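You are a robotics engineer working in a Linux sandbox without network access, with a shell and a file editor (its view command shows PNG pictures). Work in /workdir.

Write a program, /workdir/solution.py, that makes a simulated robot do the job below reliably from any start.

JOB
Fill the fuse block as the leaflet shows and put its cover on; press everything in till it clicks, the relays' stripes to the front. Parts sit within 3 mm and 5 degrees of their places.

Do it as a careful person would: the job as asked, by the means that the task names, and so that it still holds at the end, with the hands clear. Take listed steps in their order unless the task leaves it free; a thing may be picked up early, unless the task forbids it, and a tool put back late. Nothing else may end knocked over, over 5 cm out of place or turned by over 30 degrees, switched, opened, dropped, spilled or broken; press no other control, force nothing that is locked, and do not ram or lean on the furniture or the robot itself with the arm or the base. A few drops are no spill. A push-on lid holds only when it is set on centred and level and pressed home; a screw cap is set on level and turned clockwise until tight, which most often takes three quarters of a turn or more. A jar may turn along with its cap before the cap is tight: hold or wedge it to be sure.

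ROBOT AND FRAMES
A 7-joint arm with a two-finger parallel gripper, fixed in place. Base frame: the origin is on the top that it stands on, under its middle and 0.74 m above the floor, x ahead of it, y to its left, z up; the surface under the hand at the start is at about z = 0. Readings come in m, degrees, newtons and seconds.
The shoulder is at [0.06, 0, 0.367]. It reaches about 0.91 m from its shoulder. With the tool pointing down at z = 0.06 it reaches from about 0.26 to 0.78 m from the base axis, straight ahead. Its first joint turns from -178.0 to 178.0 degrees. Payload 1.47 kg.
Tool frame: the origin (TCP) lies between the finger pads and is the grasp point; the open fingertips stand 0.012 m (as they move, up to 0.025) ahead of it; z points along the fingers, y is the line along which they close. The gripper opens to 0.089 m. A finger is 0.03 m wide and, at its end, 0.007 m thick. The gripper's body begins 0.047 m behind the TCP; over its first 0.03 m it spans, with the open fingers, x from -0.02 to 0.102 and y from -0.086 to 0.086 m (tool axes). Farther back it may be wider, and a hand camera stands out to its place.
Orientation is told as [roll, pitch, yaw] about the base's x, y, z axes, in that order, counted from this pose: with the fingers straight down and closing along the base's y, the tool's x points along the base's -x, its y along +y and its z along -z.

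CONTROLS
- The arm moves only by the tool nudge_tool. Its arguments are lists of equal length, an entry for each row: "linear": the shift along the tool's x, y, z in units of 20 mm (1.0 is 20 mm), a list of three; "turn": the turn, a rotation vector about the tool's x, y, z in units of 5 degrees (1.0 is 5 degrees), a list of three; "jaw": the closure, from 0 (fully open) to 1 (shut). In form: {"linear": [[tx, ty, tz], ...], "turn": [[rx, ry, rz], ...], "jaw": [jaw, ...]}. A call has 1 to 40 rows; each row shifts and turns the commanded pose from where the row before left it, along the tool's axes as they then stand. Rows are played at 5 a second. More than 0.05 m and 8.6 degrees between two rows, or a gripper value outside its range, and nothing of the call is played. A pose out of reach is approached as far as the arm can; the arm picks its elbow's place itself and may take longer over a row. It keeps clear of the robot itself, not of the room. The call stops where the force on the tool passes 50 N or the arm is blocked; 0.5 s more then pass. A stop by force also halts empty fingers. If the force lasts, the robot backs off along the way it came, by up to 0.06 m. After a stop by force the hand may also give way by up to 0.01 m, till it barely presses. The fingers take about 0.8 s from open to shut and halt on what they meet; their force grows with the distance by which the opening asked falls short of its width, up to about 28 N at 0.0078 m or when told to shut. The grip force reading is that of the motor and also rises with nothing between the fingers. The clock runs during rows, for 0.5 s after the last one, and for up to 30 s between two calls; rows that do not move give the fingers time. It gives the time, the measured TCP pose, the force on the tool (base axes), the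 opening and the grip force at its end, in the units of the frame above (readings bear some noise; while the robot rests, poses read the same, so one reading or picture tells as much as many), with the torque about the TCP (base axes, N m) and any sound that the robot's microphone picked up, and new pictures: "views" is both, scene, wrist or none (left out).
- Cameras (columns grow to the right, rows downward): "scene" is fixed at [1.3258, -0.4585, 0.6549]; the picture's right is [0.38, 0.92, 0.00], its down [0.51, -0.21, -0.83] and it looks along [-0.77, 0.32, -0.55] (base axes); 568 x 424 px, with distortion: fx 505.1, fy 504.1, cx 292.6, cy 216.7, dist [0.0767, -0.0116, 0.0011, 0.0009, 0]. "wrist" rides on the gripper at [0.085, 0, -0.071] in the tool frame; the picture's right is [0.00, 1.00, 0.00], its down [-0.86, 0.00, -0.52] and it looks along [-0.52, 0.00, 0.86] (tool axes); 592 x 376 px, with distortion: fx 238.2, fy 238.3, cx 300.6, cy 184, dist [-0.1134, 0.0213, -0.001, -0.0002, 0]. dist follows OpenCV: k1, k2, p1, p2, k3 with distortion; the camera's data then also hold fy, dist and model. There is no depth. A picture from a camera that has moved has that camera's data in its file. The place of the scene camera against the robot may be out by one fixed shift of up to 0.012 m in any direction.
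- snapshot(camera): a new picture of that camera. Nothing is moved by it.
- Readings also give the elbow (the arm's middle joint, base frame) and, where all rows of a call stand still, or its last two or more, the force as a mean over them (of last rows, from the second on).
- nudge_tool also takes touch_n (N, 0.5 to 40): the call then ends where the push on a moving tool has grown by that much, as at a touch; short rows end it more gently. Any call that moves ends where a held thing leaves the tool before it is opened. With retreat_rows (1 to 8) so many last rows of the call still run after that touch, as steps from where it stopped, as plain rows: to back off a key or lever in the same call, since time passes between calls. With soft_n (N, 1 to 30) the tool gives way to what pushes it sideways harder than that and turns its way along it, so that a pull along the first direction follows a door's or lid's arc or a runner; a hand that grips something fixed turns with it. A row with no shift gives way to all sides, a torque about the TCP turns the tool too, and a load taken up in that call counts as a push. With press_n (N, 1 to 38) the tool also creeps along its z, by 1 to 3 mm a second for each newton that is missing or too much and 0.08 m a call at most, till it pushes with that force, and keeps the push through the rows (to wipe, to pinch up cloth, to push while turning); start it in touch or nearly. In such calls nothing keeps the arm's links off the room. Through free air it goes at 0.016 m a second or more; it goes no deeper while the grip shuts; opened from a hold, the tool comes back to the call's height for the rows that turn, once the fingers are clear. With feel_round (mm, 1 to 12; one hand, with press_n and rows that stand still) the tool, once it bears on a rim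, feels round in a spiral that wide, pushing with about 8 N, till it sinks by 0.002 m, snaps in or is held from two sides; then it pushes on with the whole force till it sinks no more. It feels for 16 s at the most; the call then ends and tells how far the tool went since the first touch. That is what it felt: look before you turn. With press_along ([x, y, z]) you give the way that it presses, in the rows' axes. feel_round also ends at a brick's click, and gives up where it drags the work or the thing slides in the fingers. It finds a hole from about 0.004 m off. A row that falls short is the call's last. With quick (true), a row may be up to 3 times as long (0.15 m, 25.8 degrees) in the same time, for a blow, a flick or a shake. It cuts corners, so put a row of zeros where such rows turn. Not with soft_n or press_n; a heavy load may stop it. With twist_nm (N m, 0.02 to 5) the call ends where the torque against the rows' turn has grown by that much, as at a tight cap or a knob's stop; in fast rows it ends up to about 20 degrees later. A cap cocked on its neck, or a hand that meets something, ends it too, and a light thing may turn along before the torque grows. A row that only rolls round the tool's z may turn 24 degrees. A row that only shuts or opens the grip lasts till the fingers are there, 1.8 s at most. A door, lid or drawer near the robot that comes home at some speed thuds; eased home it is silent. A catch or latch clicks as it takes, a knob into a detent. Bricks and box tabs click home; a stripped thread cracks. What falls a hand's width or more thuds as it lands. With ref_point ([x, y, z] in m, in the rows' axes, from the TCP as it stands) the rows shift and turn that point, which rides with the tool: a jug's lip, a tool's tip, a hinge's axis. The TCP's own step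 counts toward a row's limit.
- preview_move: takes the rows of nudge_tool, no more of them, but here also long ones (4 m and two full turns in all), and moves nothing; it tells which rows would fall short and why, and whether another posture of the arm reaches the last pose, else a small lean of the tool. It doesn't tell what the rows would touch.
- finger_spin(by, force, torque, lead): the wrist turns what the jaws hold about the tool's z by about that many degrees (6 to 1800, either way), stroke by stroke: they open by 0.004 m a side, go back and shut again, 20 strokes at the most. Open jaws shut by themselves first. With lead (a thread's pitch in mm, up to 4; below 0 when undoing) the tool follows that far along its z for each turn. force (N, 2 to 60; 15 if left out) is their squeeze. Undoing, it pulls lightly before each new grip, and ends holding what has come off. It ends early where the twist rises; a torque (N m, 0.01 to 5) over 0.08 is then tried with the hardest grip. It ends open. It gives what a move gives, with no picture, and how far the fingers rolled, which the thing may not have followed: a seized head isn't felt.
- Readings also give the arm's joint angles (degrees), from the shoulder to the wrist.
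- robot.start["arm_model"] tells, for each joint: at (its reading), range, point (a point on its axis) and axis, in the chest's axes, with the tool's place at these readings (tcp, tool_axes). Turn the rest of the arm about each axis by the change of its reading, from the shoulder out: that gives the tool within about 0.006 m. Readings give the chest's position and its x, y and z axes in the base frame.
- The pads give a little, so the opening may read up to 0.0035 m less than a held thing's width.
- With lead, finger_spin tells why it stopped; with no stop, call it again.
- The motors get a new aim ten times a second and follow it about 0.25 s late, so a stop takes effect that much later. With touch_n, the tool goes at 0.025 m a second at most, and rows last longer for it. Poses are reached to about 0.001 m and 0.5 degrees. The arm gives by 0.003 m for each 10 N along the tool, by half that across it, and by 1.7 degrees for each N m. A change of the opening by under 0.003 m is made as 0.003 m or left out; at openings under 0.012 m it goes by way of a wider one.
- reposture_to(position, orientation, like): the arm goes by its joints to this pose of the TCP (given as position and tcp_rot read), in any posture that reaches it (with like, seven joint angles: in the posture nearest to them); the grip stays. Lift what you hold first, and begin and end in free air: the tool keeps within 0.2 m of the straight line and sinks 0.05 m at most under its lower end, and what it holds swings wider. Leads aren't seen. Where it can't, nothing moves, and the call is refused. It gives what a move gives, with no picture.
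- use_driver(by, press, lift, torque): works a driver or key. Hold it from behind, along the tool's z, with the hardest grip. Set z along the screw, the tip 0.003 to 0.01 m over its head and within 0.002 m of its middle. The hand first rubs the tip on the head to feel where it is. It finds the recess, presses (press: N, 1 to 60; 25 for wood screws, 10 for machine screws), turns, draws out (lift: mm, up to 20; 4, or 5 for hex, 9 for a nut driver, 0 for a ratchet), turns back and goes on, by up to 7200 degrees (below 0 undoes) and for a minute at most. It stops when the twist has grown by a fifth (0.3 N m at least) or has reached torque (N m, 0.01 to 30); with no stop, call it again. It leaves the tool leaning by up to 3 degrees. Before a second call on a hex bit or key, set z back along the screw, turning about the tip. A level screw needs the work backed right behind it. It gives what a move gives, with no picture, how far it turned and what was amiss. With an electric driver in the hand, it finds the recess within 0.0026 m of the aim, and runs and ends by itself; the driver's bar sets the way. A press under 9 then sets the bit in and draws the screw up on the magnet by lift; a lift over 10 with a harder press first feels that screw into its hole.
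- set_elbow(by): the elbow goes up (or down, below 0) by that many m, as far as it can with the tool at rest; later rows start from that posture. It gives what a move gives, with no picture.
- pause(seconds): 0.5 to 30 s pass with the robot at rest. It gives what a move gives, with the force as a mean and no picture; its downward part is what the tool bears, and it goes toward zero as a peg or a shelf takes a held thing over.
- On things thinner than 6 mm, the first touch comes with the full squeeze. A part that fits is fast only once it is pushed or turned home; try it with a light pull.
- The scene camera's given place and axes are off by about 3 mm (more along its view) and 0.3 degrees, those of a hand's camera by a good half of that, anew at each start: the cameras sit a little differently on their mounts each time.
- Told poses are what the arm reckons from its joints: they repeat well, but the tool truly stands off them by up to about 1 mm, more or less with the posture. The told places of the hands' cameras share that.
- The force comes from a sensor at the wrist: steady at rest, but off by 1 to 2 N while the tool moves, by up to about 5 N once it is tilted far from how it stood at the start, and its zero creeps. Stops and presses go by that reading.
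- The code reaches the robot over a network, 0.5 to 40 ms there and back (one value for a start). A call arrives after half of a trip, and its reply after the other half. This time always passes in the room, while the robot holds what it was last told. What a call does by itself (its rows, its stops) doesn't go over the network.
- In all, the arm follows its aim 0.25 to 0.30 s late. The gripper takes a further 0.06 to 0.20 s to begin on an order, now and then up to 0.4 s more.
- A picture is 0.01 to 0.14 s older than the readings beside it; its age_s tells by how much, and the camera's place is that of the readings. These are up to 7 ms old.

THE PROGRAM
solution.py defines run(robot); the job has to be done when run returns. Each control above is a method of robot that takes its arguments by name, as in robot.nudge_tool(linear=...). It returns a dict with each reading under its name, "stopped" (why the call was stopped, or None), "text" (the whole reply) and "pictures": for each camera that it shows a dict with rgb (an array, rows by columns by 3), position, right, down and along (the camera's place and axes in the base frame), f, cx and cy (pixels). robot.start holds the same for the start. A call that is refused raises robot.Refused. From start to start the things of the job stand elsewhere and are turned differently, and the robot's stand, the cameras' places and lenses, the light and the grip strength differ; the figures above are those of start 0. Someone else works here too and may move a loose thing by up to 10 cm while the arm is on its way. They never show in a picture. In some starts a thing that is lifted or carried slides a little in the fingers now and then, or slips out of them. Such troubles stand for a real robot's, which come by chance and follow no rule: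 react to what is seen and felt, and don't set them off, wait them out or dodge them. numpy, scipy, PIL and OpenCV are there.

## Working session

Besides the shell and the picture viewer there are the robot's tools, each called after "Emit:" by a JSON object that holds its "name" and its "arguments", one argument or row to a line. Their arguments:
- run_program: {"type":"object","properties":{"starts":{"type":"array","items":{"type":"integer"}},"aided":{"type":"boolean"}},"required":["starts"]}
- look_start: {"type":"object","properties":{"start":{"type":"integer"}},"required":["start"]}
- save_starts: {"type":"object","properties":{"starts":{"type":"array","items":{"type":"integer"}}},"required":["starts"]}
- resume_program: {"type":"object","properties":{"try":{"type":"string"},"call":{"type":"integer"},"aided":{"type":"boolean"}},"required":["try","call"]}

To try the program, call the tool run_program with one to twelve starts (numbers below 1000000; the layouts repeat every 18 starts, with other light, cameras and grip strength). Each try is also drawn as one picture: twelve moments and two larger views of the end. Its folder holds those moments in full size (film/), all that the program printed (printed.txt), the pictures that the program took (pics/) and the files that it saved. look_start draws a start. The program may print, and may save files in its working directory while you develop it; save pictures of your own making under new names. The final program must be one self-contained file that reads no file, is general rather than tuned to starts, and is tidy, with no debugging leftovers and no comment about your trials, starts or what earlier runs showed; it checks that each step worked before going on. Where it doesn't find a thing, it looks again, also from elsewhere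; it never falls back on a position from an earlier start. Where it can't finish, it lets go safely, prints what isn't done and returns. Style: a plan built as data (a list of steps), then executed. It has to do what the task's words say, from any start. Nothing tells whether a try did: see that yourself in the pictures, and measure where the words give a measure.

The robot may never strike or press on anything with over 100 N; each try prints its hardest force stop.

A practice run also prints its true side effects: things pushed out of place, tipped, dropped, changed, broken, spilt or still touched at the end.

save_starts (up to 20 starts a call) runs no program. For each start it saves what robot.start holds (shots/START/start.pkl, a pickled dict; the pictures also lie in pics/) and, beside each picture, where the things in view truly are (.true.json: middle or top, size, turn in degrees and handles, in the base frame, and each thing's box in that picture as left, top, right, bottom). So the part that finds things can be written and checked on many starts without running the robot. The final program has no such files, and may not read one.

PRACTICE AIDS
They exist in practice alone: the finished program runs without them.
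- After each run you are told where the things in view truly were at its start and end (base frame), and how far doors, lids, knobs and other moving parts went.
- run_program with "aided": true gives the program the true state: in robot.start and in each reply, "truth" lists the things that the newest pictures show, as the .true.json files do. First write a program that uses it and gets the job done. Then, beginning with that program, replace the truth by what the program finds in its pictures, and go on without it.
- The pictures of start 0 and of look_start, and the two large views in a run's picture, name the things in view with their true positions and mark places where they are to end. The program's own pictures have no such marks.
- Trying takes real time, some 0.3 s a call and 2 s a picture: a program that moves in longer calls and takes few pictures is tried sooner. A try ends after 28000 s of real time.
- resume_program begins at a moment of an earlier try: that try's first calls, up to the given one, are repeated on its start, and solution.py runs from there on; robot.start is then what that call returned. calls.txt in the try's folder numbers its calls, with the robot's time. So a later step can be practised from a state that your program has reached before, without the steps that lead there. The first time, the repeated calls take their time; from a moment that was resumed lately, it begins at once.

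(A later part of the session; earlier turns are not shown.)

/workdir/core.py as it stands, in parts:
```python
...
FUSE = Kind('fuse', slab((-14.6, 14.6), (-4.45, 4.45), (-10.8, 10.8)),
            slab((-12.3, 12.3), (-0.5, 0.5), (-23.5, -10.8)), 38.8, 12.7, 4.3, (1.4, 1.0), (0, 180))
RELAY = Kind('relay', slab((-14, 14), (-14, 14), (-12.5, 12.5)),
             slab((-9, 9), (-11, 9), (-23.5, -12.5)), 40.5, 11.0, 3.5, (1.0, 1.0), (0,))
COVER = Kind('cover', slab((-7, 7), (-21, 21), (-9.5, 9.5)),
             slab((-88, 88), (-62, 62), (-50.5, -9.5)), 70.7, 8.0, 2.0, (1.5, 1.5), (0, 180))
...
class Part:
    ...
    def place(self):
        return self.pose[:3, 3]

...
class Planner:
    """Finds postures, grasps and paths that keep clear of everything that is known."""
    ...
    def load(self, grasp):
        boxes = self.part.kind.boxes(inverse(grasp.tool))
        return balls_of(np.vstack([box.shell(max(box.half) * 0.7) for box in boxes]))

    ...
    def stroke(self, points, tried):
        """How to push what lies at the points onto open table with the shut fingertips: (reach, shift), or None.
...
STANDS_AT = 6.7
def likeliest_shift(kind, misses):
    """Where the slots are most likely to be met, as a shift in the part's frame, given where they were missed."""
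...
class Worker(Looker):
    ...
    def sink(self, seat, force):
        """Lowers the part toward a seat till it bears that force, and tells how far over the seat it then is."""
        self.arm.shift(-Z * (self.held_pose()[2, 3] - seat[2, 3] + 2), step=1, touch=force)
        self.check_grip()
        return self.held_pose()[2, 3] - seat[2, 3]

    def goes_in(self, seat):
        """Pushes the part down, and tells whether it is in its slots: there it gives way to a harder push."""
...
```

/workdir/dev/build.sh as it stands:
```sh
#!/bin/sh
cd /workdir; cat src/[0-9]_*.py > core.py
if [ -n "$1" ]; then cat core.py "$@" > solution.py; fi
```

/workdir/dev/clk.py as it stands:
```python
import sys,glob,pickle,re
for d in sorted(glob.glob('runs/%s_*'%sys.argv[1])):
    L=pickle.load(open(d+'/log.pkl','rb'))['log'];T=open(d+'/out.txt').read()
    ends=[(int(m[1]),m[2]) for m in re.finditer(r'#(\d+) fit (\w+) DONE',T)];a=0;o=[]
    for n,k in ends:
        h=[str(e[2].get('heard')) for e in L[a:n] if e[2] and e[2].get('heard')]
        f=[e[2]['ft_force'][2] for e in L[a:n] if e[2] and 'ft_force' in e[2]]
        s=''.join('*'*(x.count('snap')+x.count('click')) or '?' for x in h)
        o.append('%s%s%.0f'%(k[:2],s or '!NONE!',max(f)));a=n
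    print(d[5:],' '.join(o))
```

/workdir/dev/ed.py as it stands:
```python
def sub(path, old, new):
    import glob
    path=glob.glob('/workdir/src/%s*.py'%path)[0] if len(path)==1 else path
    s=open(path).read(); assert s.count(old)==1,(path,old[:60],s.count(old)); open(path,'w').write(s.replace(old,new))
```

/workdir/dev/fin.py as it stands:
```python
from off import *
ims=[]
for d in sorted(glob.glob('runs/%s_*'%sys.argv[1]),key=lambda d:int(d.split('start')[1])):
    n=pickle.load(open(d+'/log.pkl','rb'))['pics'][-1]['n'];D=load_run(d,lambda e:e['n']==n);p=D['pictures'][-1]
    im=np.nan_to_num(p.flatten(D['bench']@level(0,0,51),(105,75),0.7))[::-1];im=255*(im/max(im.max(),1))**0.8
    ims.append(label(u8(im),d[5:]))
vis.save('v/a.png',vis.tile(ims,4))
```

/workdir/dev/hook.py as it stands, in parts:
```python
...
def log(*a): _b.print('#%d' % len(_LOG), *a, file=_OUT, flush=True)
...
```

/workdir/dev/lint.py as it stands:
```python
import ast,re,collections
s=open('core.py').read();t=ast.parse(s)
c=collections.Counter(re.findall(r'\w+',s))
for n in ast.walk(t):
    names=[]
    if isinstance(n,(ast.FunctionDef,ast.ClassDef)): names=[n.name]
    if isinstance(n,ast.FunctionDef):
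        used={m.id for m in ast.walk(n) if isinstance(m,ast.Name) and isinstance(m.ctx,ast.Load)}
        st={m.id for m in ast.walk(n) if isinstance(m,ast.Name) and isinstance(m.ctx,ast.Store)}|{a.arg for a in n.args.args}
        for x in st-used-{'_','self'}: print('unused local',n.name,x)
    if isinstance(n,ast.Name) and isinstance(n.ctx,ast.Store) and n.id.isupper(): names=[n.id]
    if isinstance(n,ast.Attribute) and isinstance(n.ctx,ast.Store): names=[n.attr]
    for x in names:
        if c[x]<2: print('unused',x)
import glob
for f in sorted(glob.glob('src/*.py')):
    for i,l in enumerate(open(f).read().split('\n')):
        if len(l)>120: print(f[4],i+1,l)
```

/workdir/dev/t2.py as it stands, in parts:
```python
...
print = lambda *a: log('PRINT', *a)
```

View /workdir/v/a.png

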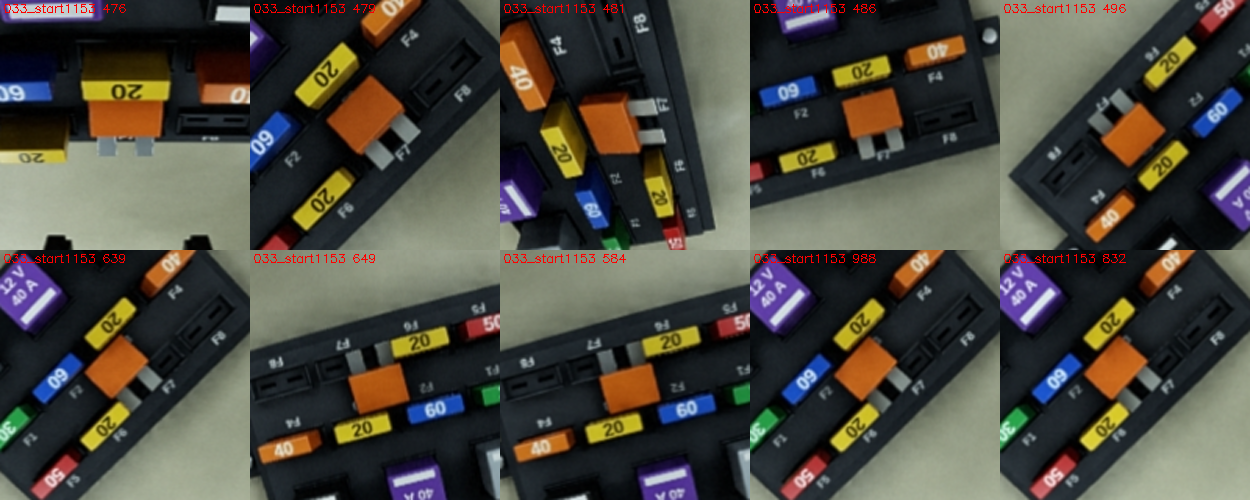

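```bash
cd /workdir && python3 - <<'E'
import glob,re
for d in sorted(glob.glob('runs/02[13]_*')+glob.glob('runs/03[3-9]_*')):
    seq=[];hot=False
    for l in open(d+'/out.txt'):
        w=l.replace('[',' ').replace(']',' ').split()
        if len(w)<3: continue
        if w[1]=='inspect': col=w[3]
        if w[1]=='pick': lean=w[2].split('/')[0]+'/'+w[4]
        if w[1]=='sink':
            if w[2]=='4': seq.append([float(x) for x in w[3:6]])
            else: seq[-1].append(float(w[3]))
        elif w[1] in('stands_in','inspect','fit','PRINT') and seq:
            if len(seq)>3 or any(s[-1]<11.7 or s[2]-s[-1]>.7 for s in seq[:-1]):
                print(d[-9:],col[:3],lean,' '.join('(%.1f,%.1f)%s'%(s[0],s[1],'>'.join('%.1f'%h for h in s[2:])) for s in seq[:9]))
            seq=[]
E
```

```text
1_start42 yel w29/-55 (0.6,0.1)12.6>12.5 (-0.4,-1.8)12.5>12.5 (-1.3,0.9)12.6>12.7 (0.6,2.2)9.4>5.1
1_start46 gre w29/-55 (0.3,0.4)12.4>12.4 (0.4,-1.2)12.6>12.6 (0.9,1.3)12.3>12.2 (-0.7,0.3)12.4>12.3 (-0.5,-0.6)12.3>12.3 (2.5,-0.3)12.3>12.3 (0.0,-2.2)12.5>12.4 (-0.3,2.5)9.5>4.9
1_start46 yel w29/-55 (-0.5,0.1)12.4>12.3 (0.2,-0.3)12.4>12.4 (0.4,-1.6)12.3>12.3 (-0.4,2.0)9.0>4.3
1_start48 gre w29/-55 (-0.2,0.6)12.4>12.4 (-0.3,-0.9)12.6>12.6 (0.6,-1.6)12.5>12.4 (1.3,0.7)12.5>12.5 (-0.7,3.2)9.0>5.2
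1_start49 yel w29/-55 (0.1,0.0)12.7>12.9 (0.5,-1.4)12.6>12.7 (1.1,1.1)12.6>12.6 (-0.1,-1.5)12.8>12.7 (-0.3,-1.9)12.7>12.6 (1.3,-0.3)12.9>12.6 (-2.0,1.0)12.7>12.6 (-0.2,-2.2)12.7>12.6 (-0.7,3.8)12.8>12.7
1_start50 pur w28/-0 (-0.1,0.5)10.8>10.8 (-0.1,-1.0)9.3>4.3
1_start51 gre w28/-0 (0.4,-0.0)11.1>11.1 (-1.2,-0.8)11.3>11.3 (0.4,1.6)8.7>5.3
3_start54 ora w29/-55 (-0.3,0.4)13.6>13.5 (0.4,-1.4)13.7>13.7 (-0.1,0.6)13.5>13.6 (-0.5,2.7)10.2>5.9
3_start54 ora w29/-55 (-0.0,0.6)13.7>13.0 (0.3,-1.7)13.1>13.0 (-1.0,2.8)13.2>13.2 (0.2,1.2)13.3>13.3 (1.1,-0.3)10.1>5.6
3_start56 blu w29/-55 (-0.4,0.4)13.5>13.5 (-0.2,-0.9)13.6>13.5 (-0.3,-0.8)13.4>13.5 (0.2,1.2)13.4>6.2
3_start56 yel w29/-55 (-1.1,0.8)12.8>12.0 (-0.2,0.2)13.0>12.7 (1.1,0.4)12.8>12.2 (0.4,-0.4)12.7>12.6 (0.1,-1.9)12.7>12.6 (1.7,-0.2)12.7>12.6 (-2.9,1.0)12.7>12.3 (0.2,3.6)12.8>12.7 (-1.4,-1.0)12.5>12.6
3_start56 ora w29/-55 (-0.4,-0.1)10.3>9.2 (0.3,-0.9)10.6>6.0
3_start56 gre w29/-55 (-0.7,0.4)10.4>9.2 (0.6,-0.6)10.2>5.8
3_start58 ora w29/-55 (0.3,0.1)13.3>13.4 (-0.3,-0.7)13.5>13.3 (-0.0,-0.3)13.3>13.2 (0.8,-0.8)13.5>13.5 (-0.3,2.2)13.5>13.5 (0.2,-1.2)13.4>13.4 (-0.0,2.3)10.7>6.1
3_start62 yel w29/-55 (-0.5,-0.4)14.4>13.7 (-0.2,-1.2)14.8>14.8 (-0.0,0.6)14.3>7.6>6.9
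3_start62 gre w29/-55 (-0.9,0.3)14.1>14.1 (0.1,-0.3)14.1>14.2 (-0.6,1.8)11.8>10.4 (0.7,-2.2)14.4>14.3 (0.5,2.1)11.6>6.9>6.7
3_start62 cle w14/-0 (0.2,0.3)7.2>7.2 (-0.5,0.2)7.6>7.4 (0.4,-1.3)10.4>9.4 (0.1,1.0)11.5>7.5>7.5
start1029 ora w29/-55 (-0.2,0.7)12.5>12.5 (-0.6,-1.9)12.6>12.1 (0.6,1.1)12.7>12.2 (0.0,2.6)12.4>12.4 (0.8,-1.9)12.5>12.4 (1.5,-0.3)12.1>5.4
start1052 ora w29/-55 (-0.8,-0.2)10.1>9.4 (0.3,-0.2)10.3>5.7
start1070 yel w29/-55 (-0.4,-0.0)12.5>12.4 (-0.3,-0.1)12.5>12.5 (0.0,-1.6)12.6>12.6 (1.2,-0.5)12.4>12.7 (0.4,2.1)10.2>5.5
start1070 yel w29/-55 (-0.6,0.5)12.5>12.4 (-1.1,-0.6)12.3>12.3 (-0.3,-0.4)12.3>12.2 (0.2,-2.2)12.1>12.1 (-0.9,2.3)9.6>5.3
start1141 red w29/-55 (-0.8,1.1)12.3>11.9 (0.1,0.7)12.4>12.3 (-0.7,-0.0)12.4>12.3 (0.4,-1.5)12.4>12.4 (1.1,0.7)12.5>12.4 (-1.3,-0.7)12.2>12.1 (-0.7,-2.0)12.3>12.2 (0.2,2.7)9.9>4.7
start1141 yel w29/-55 (0.3,0.1)13.1>13.2 (0.5,0.4)13.1>13.1 (1.3,-1.1)13.1>13.2 (-0.9,0.3)13.1>13.1 (-0.8,-1.4)13.0>13.0 (-0.4,2.5)9.9>4.8
start1153 ora w29/-62 (0.1,0.6)12.7>12.7 (0.3,0.6)14.2>12.8 (0.5,-1.6)16.4>12.8>12.7
start1154 ora w29/-55 (-0.6,0.8)13.8>13.7 (-0.2,-0.9)13.9>13.9 (0.4,0.5)14.0>14.0 (-0.1,2.5)11.2>7.0>6.4
start1154 yel w29/-55 (-0.0,0.6)13.6>13.5 (-0.5,-0.7)13.5>13.4 (0.9,-0.0)13.7>13.5 (0.7,-1.2)13.3>13.5 (-0.1,-1.6)13.6>13.6 (-0.7,3.2)11.1>6.1
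start1154 ora w29/-55 (-0.3,0.7)12.9>12.9 (0.1,-0.5)12.9>12.9 (0.1,-1.9)13.2>13.1 (1.7,0.8)13.0>12.9 (1.1,-0.7)13.0>12.9 (-1.8,0.6)12.9>12.8 (-1.5,-1.4)13.0>13.0 (-0.2,3.1)9.8>6.0
start1154 gre w29/-55 (-0.6,0.2)10.5>9.1 (-0.3,-1.0)10.5>6.0
start1157 ora w29/-55 (-0.1,0.8)12.2>12.2 (0.1,-1.1)12.1>12.1 (0.1,-1.0)12.0>11.9 (0.4,1.6)12.0>12.1 (-0.1,-1.2)12.2>12.1 (2.9,0.8)12.3>12.2 (-2.7,0.5)12.2>12.2 (-0.2,-2.1)12.2>12.1 (-0.9,4.1)12.1>11.7
```

```bash
cd /workdir && cat > dev/s2.py <<'E'
import glob,re,pickle,sys
R=[]
for d in sorted(glob.glob('runs/01[4-8]_*')+glob.glob('runs/02[13]_*')+glob.glob('runs/03[3-9]_*')):
    seq=[]
    try: L=open(d+'/out.txt').readlines()
    except OSError: continue
    for l in L:
        w=l.replace('[',' ').replace(']',' ').split()
        if len(w)<3: continue
        if w[1]=='inspect': col=w[3]
        if w[1]=='pick': lean=(w[2].split('/')[0],int(w[4]),w[6],[float(x) for x in w[10:13]])
        if w[1]=='sink':
            try:
                if w[2]=='4': seq.append([float(x) for x in w[3:6]]);n=int(w[0][1:])
                else: seq[-1].append(float(w[3]))
            except Exception: pass
        elif w[1] in('stands_in','inspect','fit','PRINT') and seq:
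            R.append((d,n,col,lean,seq));seq=[]
pickle.dump(R,open('dev/s2.pkl','wb'))
import numpy as np
for name,f in(('tilted',lambda r:r[3][0]=='w29' and r[3][1]<-40),('upright fuse',lambda r:r[3][0] in('w29','w9') and r[3][1]>-40),('relay',lambda r:r[3][0]=='w28')):
    Q=[r for r in R if f(r)];n=np.array([len(r[4]) for r in Q]);print(name,len(Q),np.bincount(n))
    for k in(1,2,3,4,5):
        H=[r[4][-1][:2] for r in Q if min(len(r[4]),5)==k]
        if k==1: print('  1 hit mean',np.mean(H,0).round(2),np.std(H,0).round(2),' first-miss mean',np.mean([r[4][0][:2] for r in Q if len(r[4])>1] or [[0,0]],0).round(2))
        else: print(' ',k,sorted(h[1] for h in H))
E
python3 dev/s2.py
```

```text
tilted 407 [  0 332  36  12   9   6   3   2   4   0   0   0   1   0   0   1   0   0
   0   0   1]
  1 hit mean [-0.29  0.17] [0.42 0.3 ]  first-miss mean [-0.18  0.45]
  2 [-1.7, -1.6, -1.5, -1.4, -1.4, -1.4, -1.2, -1.2, -1.2, -1.2, -1.2, -1.1, -1.1, -1.1, -1.0, -1.0, -1.0, -1.0, -1.0, -0.9, -0.9, -0.9, -0.8, -0.7, -0.7, -0.7, -0.6, -0.5, -0.4, -0.2, -0.2, -0.2, -0.1, -0.0, -0.0, 1.1]
  3 [-1.9, -1.6, -1.3, -1.0, 0.6, 0.7, 1.0, 1.2, 1.3, 1.5, 1.7, 2.1]
  4 [1.2, 1.5, 2.0, 2.1, 2.2, 2.2, 2.5, 2.7, 2.9]
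  5 [-3.5, -0.5, -0.5, -0.3, -0.3, 0.6, 1.0, 2.0, 2.1, 2.1, 2.3, 2.3, 2.5, 2.5, 2.7, 3.1, 3.2, 3.2]Traceback (most recent call last):
  File "/workdir/dev/s2.py", line 22, in <module>
    Q=[r for r in R if f(r)];n=np.array([len(r[4]) for r in Q]);print(name,len(Q),np.bincount(n))
                                                                                  ~~~~~~~~~~~^^^
TypeError: Cannot cast array data from dtype('float64') to dtype('int64') according to the rule 'safe'
```

```bash
cd /workdir && cat > dev/s3.py <<'E'
import pickle,numpy as np
from scipy.optimize import minimize
from scipy.special import expit
R=[r for r in pickle.load(open('dev/s2.pkl','rb')) if r[3][0]=='w29' and r[3][1]<-40 and '1153' not in r[0]]
gx,gy=np.meshgrid(np.arange(-5,5.1,.25),np.arange(-7,7.1,.2));gx,gy=gx.ravel(),gy.ravel()
def nll(v,drift):
    mx,sx,m1,s1,w2,m2,s2,ax,ay,soft,d=v;w2=expit(w2);d=d*drift
    N=lambda g,m,s:np.exp(-.5*((g-m)/s)**2)/abs(s)
    pr=N(gx,mx,sx)*((1-w2)*N(gy,m1,s1)+w2*N(gy,m2,s2));pr=pr/pr.sum()*.99+.01/len(gx);t=0
    for r in R:
        b=pr.copy()
        for k,s in enumerate(r[4]):
            h=expit((ax-abs(s[0]-gx))/abs(soft))*expit((ay-abs(s[1]-gy-d*k))/abs(soft))*.99
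            hit=k==len(r[4])-1 or s[-1]<10.5
            b*=h if hit else 1-h
            if hit: break
        t-=np.log(b.sum())
    return t
np.set_printoptions(precision=2,suppress=True)
for drift in(0,1):
    f=minimize(nll,[0,.8,-.3,.6,-2,2.4,1,1.7,1.1,.15,.1],args=(drift,),method='Powell',options=dict(maxfev=1200,xtol=.02,ftol=1e-4));f.x[4]=expit(f.x[4]);print(drift,round(f.fun,1),f.x)
E
timeout 560 python3 dev/s3.py
```

```text
0 255.7 [-0.27 -0.01 -0.19  0.37  0.08  1.98  0.51  2.16  1.07  0.1   0.1 ]
1 251.8 [ 0.7  -0.02 -0.3  -0.2   0.08  2.65 -0.63  2.63  1.17  0.17 -0.17]
```

```bash
cd /workdir/dev && cat > /tmp/e1.py <<'E'
from ed import sub
sub('2', '''    to stand by itself; play: how far off it still goes in; turns: the ways round in which it may be seated.
''', '''    to stand by itself; play: how far off it still goes in; sags: how far toward -y its pins mostly stand in the
    grip, and how far when it has given way there; turns: the ways round in which it may be seated.
''')
sub('2', '''    play: tuple
''', '''    play: tuple
    sags: tuple
''')
sub('2', "38.8, 12.7, 4.3, (1.4, 1.0), (0, 180))", "38.8, 12.7, 4.3, (1.7, 1.0), (-0.4, 2.2), (0, 180))")
sub('2', "40.5, 11.0, 3.5, (1.0, 1.0), (0,))", "40.5, 11.0, 3.5, (1.0, 1.0), (0, 0), (0,))")
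sub('2', "70.7, 8.0, 2.0, (1.5, 1.5), (0, 180))", "70.7, 8.0, 2.0, (1.5, 1.5), (0, 0), (0, 180))")
sub('8', '''    belief = sum(share * np.exp(-0.5 * ((shifts / doubt) ** 2).sum(1)) / np.prod(doubt)
                 for share, doubt in ((4, (1.0, 1.1)), (1, (1.5, 3.5))))
''', '''    cases = ((7, kind.sags[0], (0.9, 0.8)), (1.5, kind.sags[1], (0.9, 0.8)), (1.5, 0, (1.5, 3.5)))
    belief = sum(share * np.exp(-0.5 * (((shifts - (0, y)) / doubt) ** 2).sum(1)) / np.prod(doubt)
                 for share, y, doubt in cases)
''')
sub('8', '''    def goes_in(self, seat):
        """Pushes the part down, and tells whether it is in its slots: there it gives way to a harder push."""
        kind, clicks = self.held.kind, self.arm.clicks
        first = height = self.sink(seat, 4)
        if height > STANDS_AT:
            height = self.sink(seat, 14)
        inside = self.arm.clicks > clicks or height < kind.entry - kind.bite or first - height > 1.6
        if inside and height > STANDS_AT and self.arm.clicks == clicks:
            self.sink(seat, 20)
        return inside
''', '''    def goes_in(self, seat, misses):
        """Pushes the part down, and tells whether it is in its slots.

        There it gives way to a harder push, and gets lower than a slip off the socket's collar would take it.
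        """
        kind, clicks = self.held.kind, self.arm.clicks
        first = height = self.sink(seat, 4)
        if height > STANDS_AT:
            height = self.sink(seat, 14)
        if STANDS_AT < height < max(first, kind.entry) - 1.2 and self.arm.clicks == clicks:
            height = self.sink(seat, 20)
        missed_at = np.median([miss[2] for miss in misses] or [kind.entry])
        gave_way = height < min(first - 1.6, max(kind.entry - 2.2, missed_at - 5))
        return self.arm.clicks > clicks or height < kind.entry - kind.bite or gave_way
''')
sub('8', "if self.goes_in(seat):", "if self.goes_in(seat, misses):")
sub('8', '''        plan = Planner(self.world).stroke(points, [way for _, way in self.strokes])
''', '''        tried = [way for place, way in self.strokes if np.linalg.norm(points.mean(0) - place) < 12]
        plan = Planner(self.world).stroke(points, tried)
''')
sub('3', "tried: the directions of earlier strokes.", "tried: the directions of earlier strokes at this place.")
E
PYTHONPATH=. python3 /tmp/e1.py; cd ..; dev/build.sh; python3 - <<'E'
from core import *
for kind in (FUSE,RELAY,COVER):
    m=[]
    for i in range(20): m.append(likeliest_shift(kind,m))
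    print(kind.name,' '.join('(%.1f,%.1f)'%tuple(x[:2]) for x in m))
E
```

```text
fuse (-0.0,-0.4) (-0.0,1.6) (0.4,-1.2) (-0.0,3.2) (-0.8,0.0) (-0.4,-2.4) (0.8,0.8) (-0.0,-4.4) (-0.8,2.4) (-0.0,5.2) (1.6,-0.8) (-2.0,-0.8) (1.6,2.8) (1.2,-2.8) (-0.0,-6.4) (-2.0,1.2) (-2.4,-2.8) (-1.2,4.4) (0.4,6.4) (2.4,1.2)
relay (-0.0,0.0) (0.8,-0.4) (-0.8,0.4) (-0.8,-1.6) (0.8,1.6) (1.2,-0.8) (-1.2,0.8) (-2.0,-0.4) (2.0,0.4) (0.8,-2.8) (-0.8,2.8) (-1.2,-3.6) (1.2,3.6) (0.8,-4.8) (-0.8,4.8) (-1.2,-1.2) (1.2,1.2) (2.0,-1.6) (-2.0,1.6) (-1.2,-5.6)
cover (-0.0,0.0) (0.8,-0.4) (-0.8,0.8) (-0.8,-2.0) (0.8,2.4) (2.0,-0.8) (-2.0,-0.4) (0.4,-3.6) (-0.8,3.6) (0.4,5.2) (2.0,2.0) (-0.8,-4.8) (-2.0,2.4) (0.8,-6.0) (2.0,-3.2) (-2.4,-3.2) (-1.2,6.0) (2.0,4.8) (-1.2,-0.8) (-2.0,-6.0)
```

```bash
cd /workdir && dev/build.sh && python dev/lint.py; wc -l core.py src/*; awk 'length>120' core.py | head
```

```text
unused run
  2126 core.py
   154 src/1_geometry.py
   241 src/2_models.py
   439 src/3_planner.py
    89 src/4_arm.py
   281 src/5_picture.py
   387 src/6_parts.py
   178 src/7_worker.py
   357 src/8_handling.py
  4252 total
```

```bash
cd /workdir && cat src/8_handling.py
```

```text
# ---------------------------------------------------------------- handling

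STANDS_AT = 6.7


def likeliest_shift(kind, misses):
    """Where the slots are most likely to be met, as a shift in the part's frame, given where they were missed."""
    shifts = grid(np.arange(-4, 4.1, 0.4), np.arange(-7.2, 7.3, 0.4))
    cases = ((7, kind.sags[0], (0.9, 0.8)), (1.5, kind.sags[1], (0.9, 0.8)), (1.5, 0, (1.5, 3.5)))
    belief = sum(share * np.exp(-0.5 * (((shifts - (0, y)) / doubt) ** 2).sum(1)) / np.prod(doubt)
                 for share, y, doubt in cases)
    for miss in misses:
        belief[(np.abs(shifts - miss[:2]) < kind.play).all(1)] *= 0.1
    return np.r_[shifts[((np.abs(shifts[:, None] - shifts) < kind.play).all(2) @ belief).argmax()], 0]


def as_gripped(kind, planned, tool, width):
    """The grasp once the fingers have centred the part, or None where their opening does not fit it.

    tool is the tool's pose in the part's frame before they shut. They may have gone past its pins.
    """
    across = planned.tool[:3, 1]
    span = min((planned.width, 2 * kind.half @ np.abs(across)), key=lambda span: abs(span - width))
    if abs(span - width) > 3.5:
        return None
    middle = planned.tool[:3, 3] + Z * (planned.width - span) / 2
    axes = Rotation.align_vectors([across], [tool[:3, 1]])[0].as_matrix() @ tool[:3, :3]
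    return Grasp(frame(tool[:3, 3] + across * (across @ (middle - tool[:3, 3])), axes), span, planned.cost)


class Worker(Looker):
    """Picks, turns, plugs and presses the parts."""

    def __init__(self, robot):
        super().__init__(robot)
        self.near, self.doubted, self.shunned, self.strokes = None, None, [], []

    def approach(self, reach, short):
        """Goes to a reach's pose, but for the last few millimetres."""
        self.travel(reach.joints)
        if apart(self.arm.aim, reach.hover) > 3:
            self.arm.move(reach.hover)
        way = reach.hover[:3, 3] - reach.pose[:3, 3]
        if self.arm.move(moved(reach.pose, way / np.linalg.norm(way) * short), step=4, touch=6):
            self.arm.move(reach.hover)
            raise Trouble('the hand met something on its way down')

    def held_pose(self):
        return self.arm.pose @ inverse(self.grasp.tool)

    def holding(self):
        return self.arm.width > self.grasp.width - 4

    def check_grip(self):
        if not self.holding():
            raise Trouble(f'the {self.held.name} slipped out of the fingers')

    def pick(self, part, transfer):
        """Takes a part. A last look may call that off, unless the part was found in this place after such a look."""
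        reach, pose = transfer.pick, part.pose
        self.shunned.append(transfer.grasp)
        self.arm.grip(reach.opening)
        self.approach(reach, 0)
        picture = self.arm.picture()
        colour_masks(picture, self.world)
        if part.kind is not COVER and not part.leaning and rest_of(pose) == 'lying':
            pose = refine([picture], part.colour, pose, (0.8, 0.8, 0, 0, 0, 1.5), pins=part.kind is FUSE)[1]
        if apart(pose, part.pose) > 3 or not still_there(picture, part.colour, pose):
            pose = part.pose
            if self.doubted is None or apart(self.doubted, pose) > 4:
                self.doubted, self.shunned = pose, []
                self.arm.move(reach.hover)
                raise Trouble(f'the {part.name} is no longer where it was')
        self.arm.grip(0)
        grasp = as_gripped(part.kind, transfer.grasp, inverse(pose) @ self.arm.pose, self.arm.width)
        if grasp is None:
            self.arm.grip(reach.opening)
            self.arm.move(reach.hover)
            raise Trouble(f'the {part.name} was not gripped')
        self.held, self.grasp = part, grasp
        self.arm.move(reach.hover, step=12)
        self.check_grip()
        self.shunned = []

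    def bring_over(self, transfer, goal, height):
        """Carries the part to a goal, lowers it to a height over that, and tells whether it got down so far."""
        self.travel(transfer.put.joints)
        self.check_grip()
        self.arm.move(moved(transfer.goal @ self.grasp.tool, transfer.put.hover[:3, 3] - transfer.put.pose[:3, 3]))
        touched = self.arm.move(moved(goal, Z * height) @ self.grasp.tool, step=4, touch=5)
        self.check_grip()
        return not touched

    def let_go(self, hover, spare):
        part = self.held
        part.pose, part.range, part.sightings, part.leaning = self.held_pose(), np.inf, 2, False
        self.arm.grip(self.grasp.width + spare)
        self.held, self.near = None, part.place
        self.arm.shift(Z * (hover[2, 3] - self.arm.aim[2, 3]), step=12)

    def set_down(self, transfer):
        part = self.held
        if self.bring_over(transfer, transfer.goal, 15):
            self.arm.shift(-Z * 25, step=1.5, touch=2.5)
        self.let_go(transfer.put.hover, 10)
        part.pose = transfer.goal

    def set_down_here(self):
        hover = self.arm.aim
        self.arm.shift(-Z * hover[2, 3], step=4, touch=2.5)
        self.let_go(hover, 10)

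    def sink(self, seat, force):
        """Lowers the part toward a seat till it bears that force, and tells how far over the seat it then is."""
        self.arm.shift(-Z * (self.held_pose()[2, 3] - seat[2, 3] + 2), step=1, touch=force)
        self.check_grip()
        return self.held_pose()[2, 3] - seat[2, 3]

    def goes_in(self, seat, misses):
        """Pushes the part down, and tells whether it is in its slots.

        There it gives way to a harder push, and gets lower than a slip off the socket's collar would take it.
        """
        kind, clicks = self.held.kind, self.arm.clicks
        first = height = self.sink(seat, 4)
        if height > STANDS_AT:
            height = self.sink(seat, 14)
        if STANDS_AT < height < max(first, kind.entry) - 1.2 and self.arm.clicks == clicks:
            height = self.sink(seat, 20)
        missed_at = np.median([miss[2] for miss in misses] or [kind.entry])
        gave_way = height < min(first - 1.6, max(kind.entry - 2.2, missed_at - 5))
        return self.arm.clicks > clicks or height < kind.entry - kind.bite or gave_way

    def plug_in(self, transfer, seat):
        """Feels for the slots round the seat, pushes the part in till it stands by itself, and lets go."""
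        part, misses = self.held, []
        above = part.kind.entry + 10
        if not self.bring_over(transfer, seat, above):
            raise Trouble(f'the {part.name} met something on its way down')
        for _ in range(20):
            start = moved(seat @ frame(likeliest_shift(part.kind, misses)), Z * above) @ self.grasp.tool
            self.arm.move(start)
            self.arm.settle(start)
            if self.goes_in(seat, misses):
                self.let_go(transfer.put.hover, 5)
                return
            misses.append((inverse(seat) @ self.held_pose())[:3, 3])
            above = max(part.kind.entry, misses[-1][2]) + 5
            self.arm.shift(Z * (above - misses[-1][2]))
        raise Trouble(f'the {part.name} did not find its slots')

    def drag(self, part, plan):
        """Slides a part along the table with the shut fingertips."""
        reach, way = plan
        self.arm.grip(0)
        self.approach(reach, 9)
        if self.arm.shift(-Z * 14, step=1.5, touch=3):
            self.arm.wipe(way, 5)
            part.pose, part.range = moved(part.pose, (self.arm.pose[:3, 3] - reach.pose[:3, 3]) * (1, 1, 0)), np.inf
        self.arm.shift(reach.hover[:3, 3] - reach.pose[:3, 3], step=12)
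        self.near = part.place

    def press_home(self, part, seat, clicks):
        """Presses on the part with the shut fingertips till it clicks, and tells whether it then feels seated."""
        top = apply(seat, Z * part.kind.half[2])
        reach = next(Planner(self.world, part).touches(top, (0, 15, 30), self.arm.joints), None)
        if reach is None:
            raise Trouble(f'the {part.name} cannot be pressed')
        self.arm.grip(0)
        self.approach(reach, 15)
        rest, outward = self.arm.force, rot(2, heading_of(top - SHOULDER)) @ X
        pressed = self.arm.shift(-Z * 18, step=2, touch=3)
        for _ in range(40):
            load, height = self.arm.force - rest, self.arm.pose[2, 3] - reach.pose[2, 3]
            if not pressed or load[2] > 46.5 or height < -2 or self.arm.clicks > clicks and height < 2.4:
                break
            step = 2.0 if load[2] < 33 else 0.7
            self.arm.shift(-Z * step - outward * step / 3 + load * (1, 1, 0) / 6)
        self.arm.move(moved(reach.pose, Z * 4))
        touched = self.arm.shift(-Z * 7, step=1, touch=2.5)
        height = self.arm.pose[2, 3] - reach.pose[2, 3]
        self.arm.move(reach.hover, step=12)
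        return touched and abs(height) < 3 and (self.arm.clicks > clicks or load[2] > 40 and height < 0.8)

    def stands_in(self, part, seat):
        """Whether the part is seen standing in its socket."""
        picture = self.arm.picture()
        for options in ({'slants': (15, 30, 0)}, {'slants': (35, 45)}, None):
            if picture:
                colour_masks(picture, self.world)
                poses = varied(seat, grid((0,), (0,), np.arange(0, 10, 0.5), (0,), (0,), (0,)))
                pose = poses[evidence([picture], part.colour, poses, pins=False).argmax()]
                if convincing(picture, part.colour, pose):
                    part.pose = pose
                    return True
            picture = options and self.view(seat[:3, 3], 260 if part.kind is COVER else 170, **options)
        return False

    def recover(self):
        """Gets the hand empty and into free air."""
        part = self.held
        low = carry(self.arm.pose, hand_balls(self.arm.width))[:, 2].min()
        self.arm.shift(Z * max(0.0, CARRY_Z + (40 if part else 0) - low), step=12)
        if part and self.holding():
            transfer = Planner(self.world, part).lay_down(self.grasp)
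            if transfer:
                self.set_down(transfer)
            else:
                self.set_down_here()
        elif part:
            self.world.parts.remove(part)
            self.held, self.near = None, self.arm.pose[:3, 3] * (1, 1, 0)

    def find_stray(self, colour, target):
        """Points on a part round a place that cannot be gripped as it lies, seen from straight above; or None."""
        points = None
        for distance in (260, 200):
            picture = self.look_at(target, distance)
            known = colour not in HUES and any(part.colour == colour and not part.seated for part in self.world.parts)
            swept = [place for place, _ in self.strokes]
            points = stray_patch(self.world, picture, colour, swept) if picture and not known else None
            if points is None:
                break
            target = points.mean(0)
        return points

    def sweep(self, points):
        """Pushes what lies at the points over, or toward open table, and tells whether there was a way to do it."""
        tried = [way for place, way in self.strokes if np.linalg.norm(points.mean(0) - place) < 12]
        plan = Planner(self.world).stroke(points, tried)
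        if plan:
            reach, way = plan
            self.strokes.append((points.mean(0), way))
            self.arm.grip(0)
            self.approach(reach, 0)
            if self.arm.shift(way, step=2, touch=9):
                self.arm.shift(-3 * way / np.linalg.norm(way))
            self.near = self.arm.pose[:3, 3] * (1, 1, 0)
            self.arm.shift(reach.hover[:3, 3] - reach.pose[:3, 3], step=12)
        return plan is not None

    def free_stray(self, colour):
        """Pushes a part that has fallen on the block, or into a corner, to where it lies flat on the table."""
        for target in (self.near * (1, 1, 0), self.on_bench(0, 0, DECK_Z)):
            for _ in range(5):
                points = self.find_stray(colour, target)
                if points is None or not self.sweep(points):
                    break
                target = self.near

    def find_again(self, colour):
        """Finds a part after something went wrong, when it may lie anyhow."""
        self.recover()
        if KIND_OF[colour] is COVER:
            return self.find_leaning_cover(self.near) or self.find(colour, self.near)
        part = None if colour in HUES else self.find(colour, self.near)
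        if part is None:
            self.free_stray(colour)
        return part or self.find(colour, self.near)

    def put_aside(self, transfer):
        """Puts the held part where it is to be gripped anew."""
        self.world.blocked.append(transfer.goal)
        if self.held.kind is FUSE and rest_of(transfer.goal) == 'standing':
            self.plug_in(transfer, transfer.goal)
        else:
            self.set_down(transfer)
        self.world.blocked.pop()

    def seat(self, transfer, clicks):
        """Plugs the held part in and presses it home. clicks: how many were heard before it was picked."""
        part, seat = self.held, moved(transfer.goal, -Z * 5)
        self.plug_in(transfer, seat)
        for _ in range(4):
            if not self.stands_in(part, seat):
                break
            try:
                if self.press_home(part, seat, clicks):
                    part.pose, part.seated = seat, True
                    return
            except Trouble as trouble:
                print(f'Trying again: {trouble}.')
                self.recover()
        self.world.parts.remove(part)
        raise Trouble(f'the {part.name} is not seated')

    def advance(self, socket, part, margin):
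        """Makes the next move with the part for a socket, and tells whether that has seated it."""
        self.near, clicks = part.place, self.arm.clicks
        if part.upended:
            self.world.parts.remove(part)
            if not self.sweep(part.kind.body.at(part.pose).shell(5)):
                raise Trouble(f'the {part.name} cannot be tipped over')
            return False
        planner = Planner(self.world, part, margin, self.shunned)
        transfer = planner.route(socket)
        if transfer is None:
            plan, self.shunned = planner.drag(self.arm.joints), []
            if plan is None:
                self.world.forget_round(part)
                raise Trouble(f'the {part.name} cannot be got at')
            self.drag(part, plan)
            return False
        self.pick(part, transfer)
        if transfer.final:
            self.seat(transfer, clicks)
        else:
            self.put_aside(transfer)
        return part.seated

    def fit(self, socket):
        """Finds the part for a socket, turns it as needed, plugs it in and presses it home."""
        colour = self.layout.get(socket, 'clear')
        self.near, self.shunned, self.strokes = self.world.seats(socket)[0][:3, 3], [], []
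        troubled, troubles, searches = False, 0, 0
        for _ in range(30):
            try:
                part = self.find_again(colour) if troubled else self.find(colour, self.near)
                troubled = False
                if part is None:
                    searches += 1
                    raise (Trouble if searches < 4 else Lost)(f'no loose {colour} {socket.kind.name} was found')
                if self.advance(socket, part, 2.0 + troubles % 3):
                    return
            except Trouble as trouble:
                print(f'Trying again: {trouble}.')
                troubled, troubles = True, troubles + 1
        raise Lost('it took too many tries')

    def withdraw(self):
        """Ends with the hand empty and well over the table."""
        for _ in range(3):
            try:
                self.recover()
                if self.world.bench is not None:
                    self.view(self.on_bench(0, -120), 380)
                return
            except Trouble as trouble:
                print(f'Trying again: {trouble}.')
        if self.held:
            self.set_down_here()


def run(robot):
    worker = Worker(robot)
    plan = [('find the block', worker.find_block, ()),
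            ('read the leaflet', worker.read_leaflet, ()),
            ('look over the parts', worker.survey, ()),
            *((f'fit the {socket.kind.name} in {socket.name}', worker.fit, (socket,)) for socket in SOCKETS),
            ('put the cover on', worker.fit, (COVER_SEAT,))]
    for done, (_, step, arguments) in enumerate(plan):
        try:
            step(*arguments)
        except (Trouble, Lost) as trouble:
            print(f'Stopped: {trouble}. Not done: {", ".join(name for name, _, _ in plan[done:])}.')
            break
    worker.withdraw()
```

```bash
cd /workdir && dev/build.sh dev/hook.py dev/t2.py && python dev/clk.py 033; python dev/fin.py 033; ls runs | tail -15
```

```text
033_start1017 R1*18 R2*28 R3*23 F1*20 F2*19 F3*18 F4*24 F5*27 F6*27 F7*21 F8*32 bl*18
033_start1029 R1*26 R2*20 R3*22 F1*22 F2*30 F3*28 F4*25 F5*22 F6*20 F7*25 F8*20 bl*23
033_start1036 R1*30 R2*30 R3*18 F1*28 F2*19 F3*20 F4*22 F5*28 F6*25 F7*21 F8*18 bl*16
033_start1039 R1*26 R2*27 R3*19 F1*29 F2*30 F3*28 F4*29 F5*23 F6*23 F7*27 F8*26 bl*18
033_start1052 R1*28 R2*23 R3*21 F1*24 F2*29 F3*26 F4*30 F5*30 F6*32 F7*26 F8*22 bl*27
033_start1070 R1*25 R2*22 R3*25 F1*26 F2*29 F3*30 F4*22 F5*25 F6*29 F7*30 F8*20 bl*30
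033_start1092 R1*20 R2*14 R3*22 F1*21 F2*23 F3*21 F4*20 F5*25 F6*22 F7*22 F8*32 bl*19
033_start1099 R1*17 R2*23 R3*22 F1*26 F2*27 F3*22 F4*18 F5*26 F6*20 F7*30 F8*25 bl*26
033_start1141 R1*14 R2*16 R3*29 F1*24 F2*29 F3*29 F4*30 F5*29 F6*20 F7*25 F8*20 bl*20
033_start1153 R1*28 R2*25 R3*13 F1*28 F2*26 F3*30 F4*18 F5*29 F6*30
033_start1154 R1*28 R2*21 R3*23 F1*30 F2*22 F3*28 F4*29 F5*29 F6*31 F7*25 F8*28 bl*18
033_start1157 R1*13 R2*26 R3*28 F1*22 F2*26 F3*30 F4*23 F5*28 F6*30 F7*19 F8*24 bl*20
023_start61
023_start62
023_start63
033_start1017
033_start1029
033_start1036
033_start1039
033_start1052
033_start1070
033_start1092
033_start1099
033_start1141
033_start1153
033_start1154
033_start1157
```

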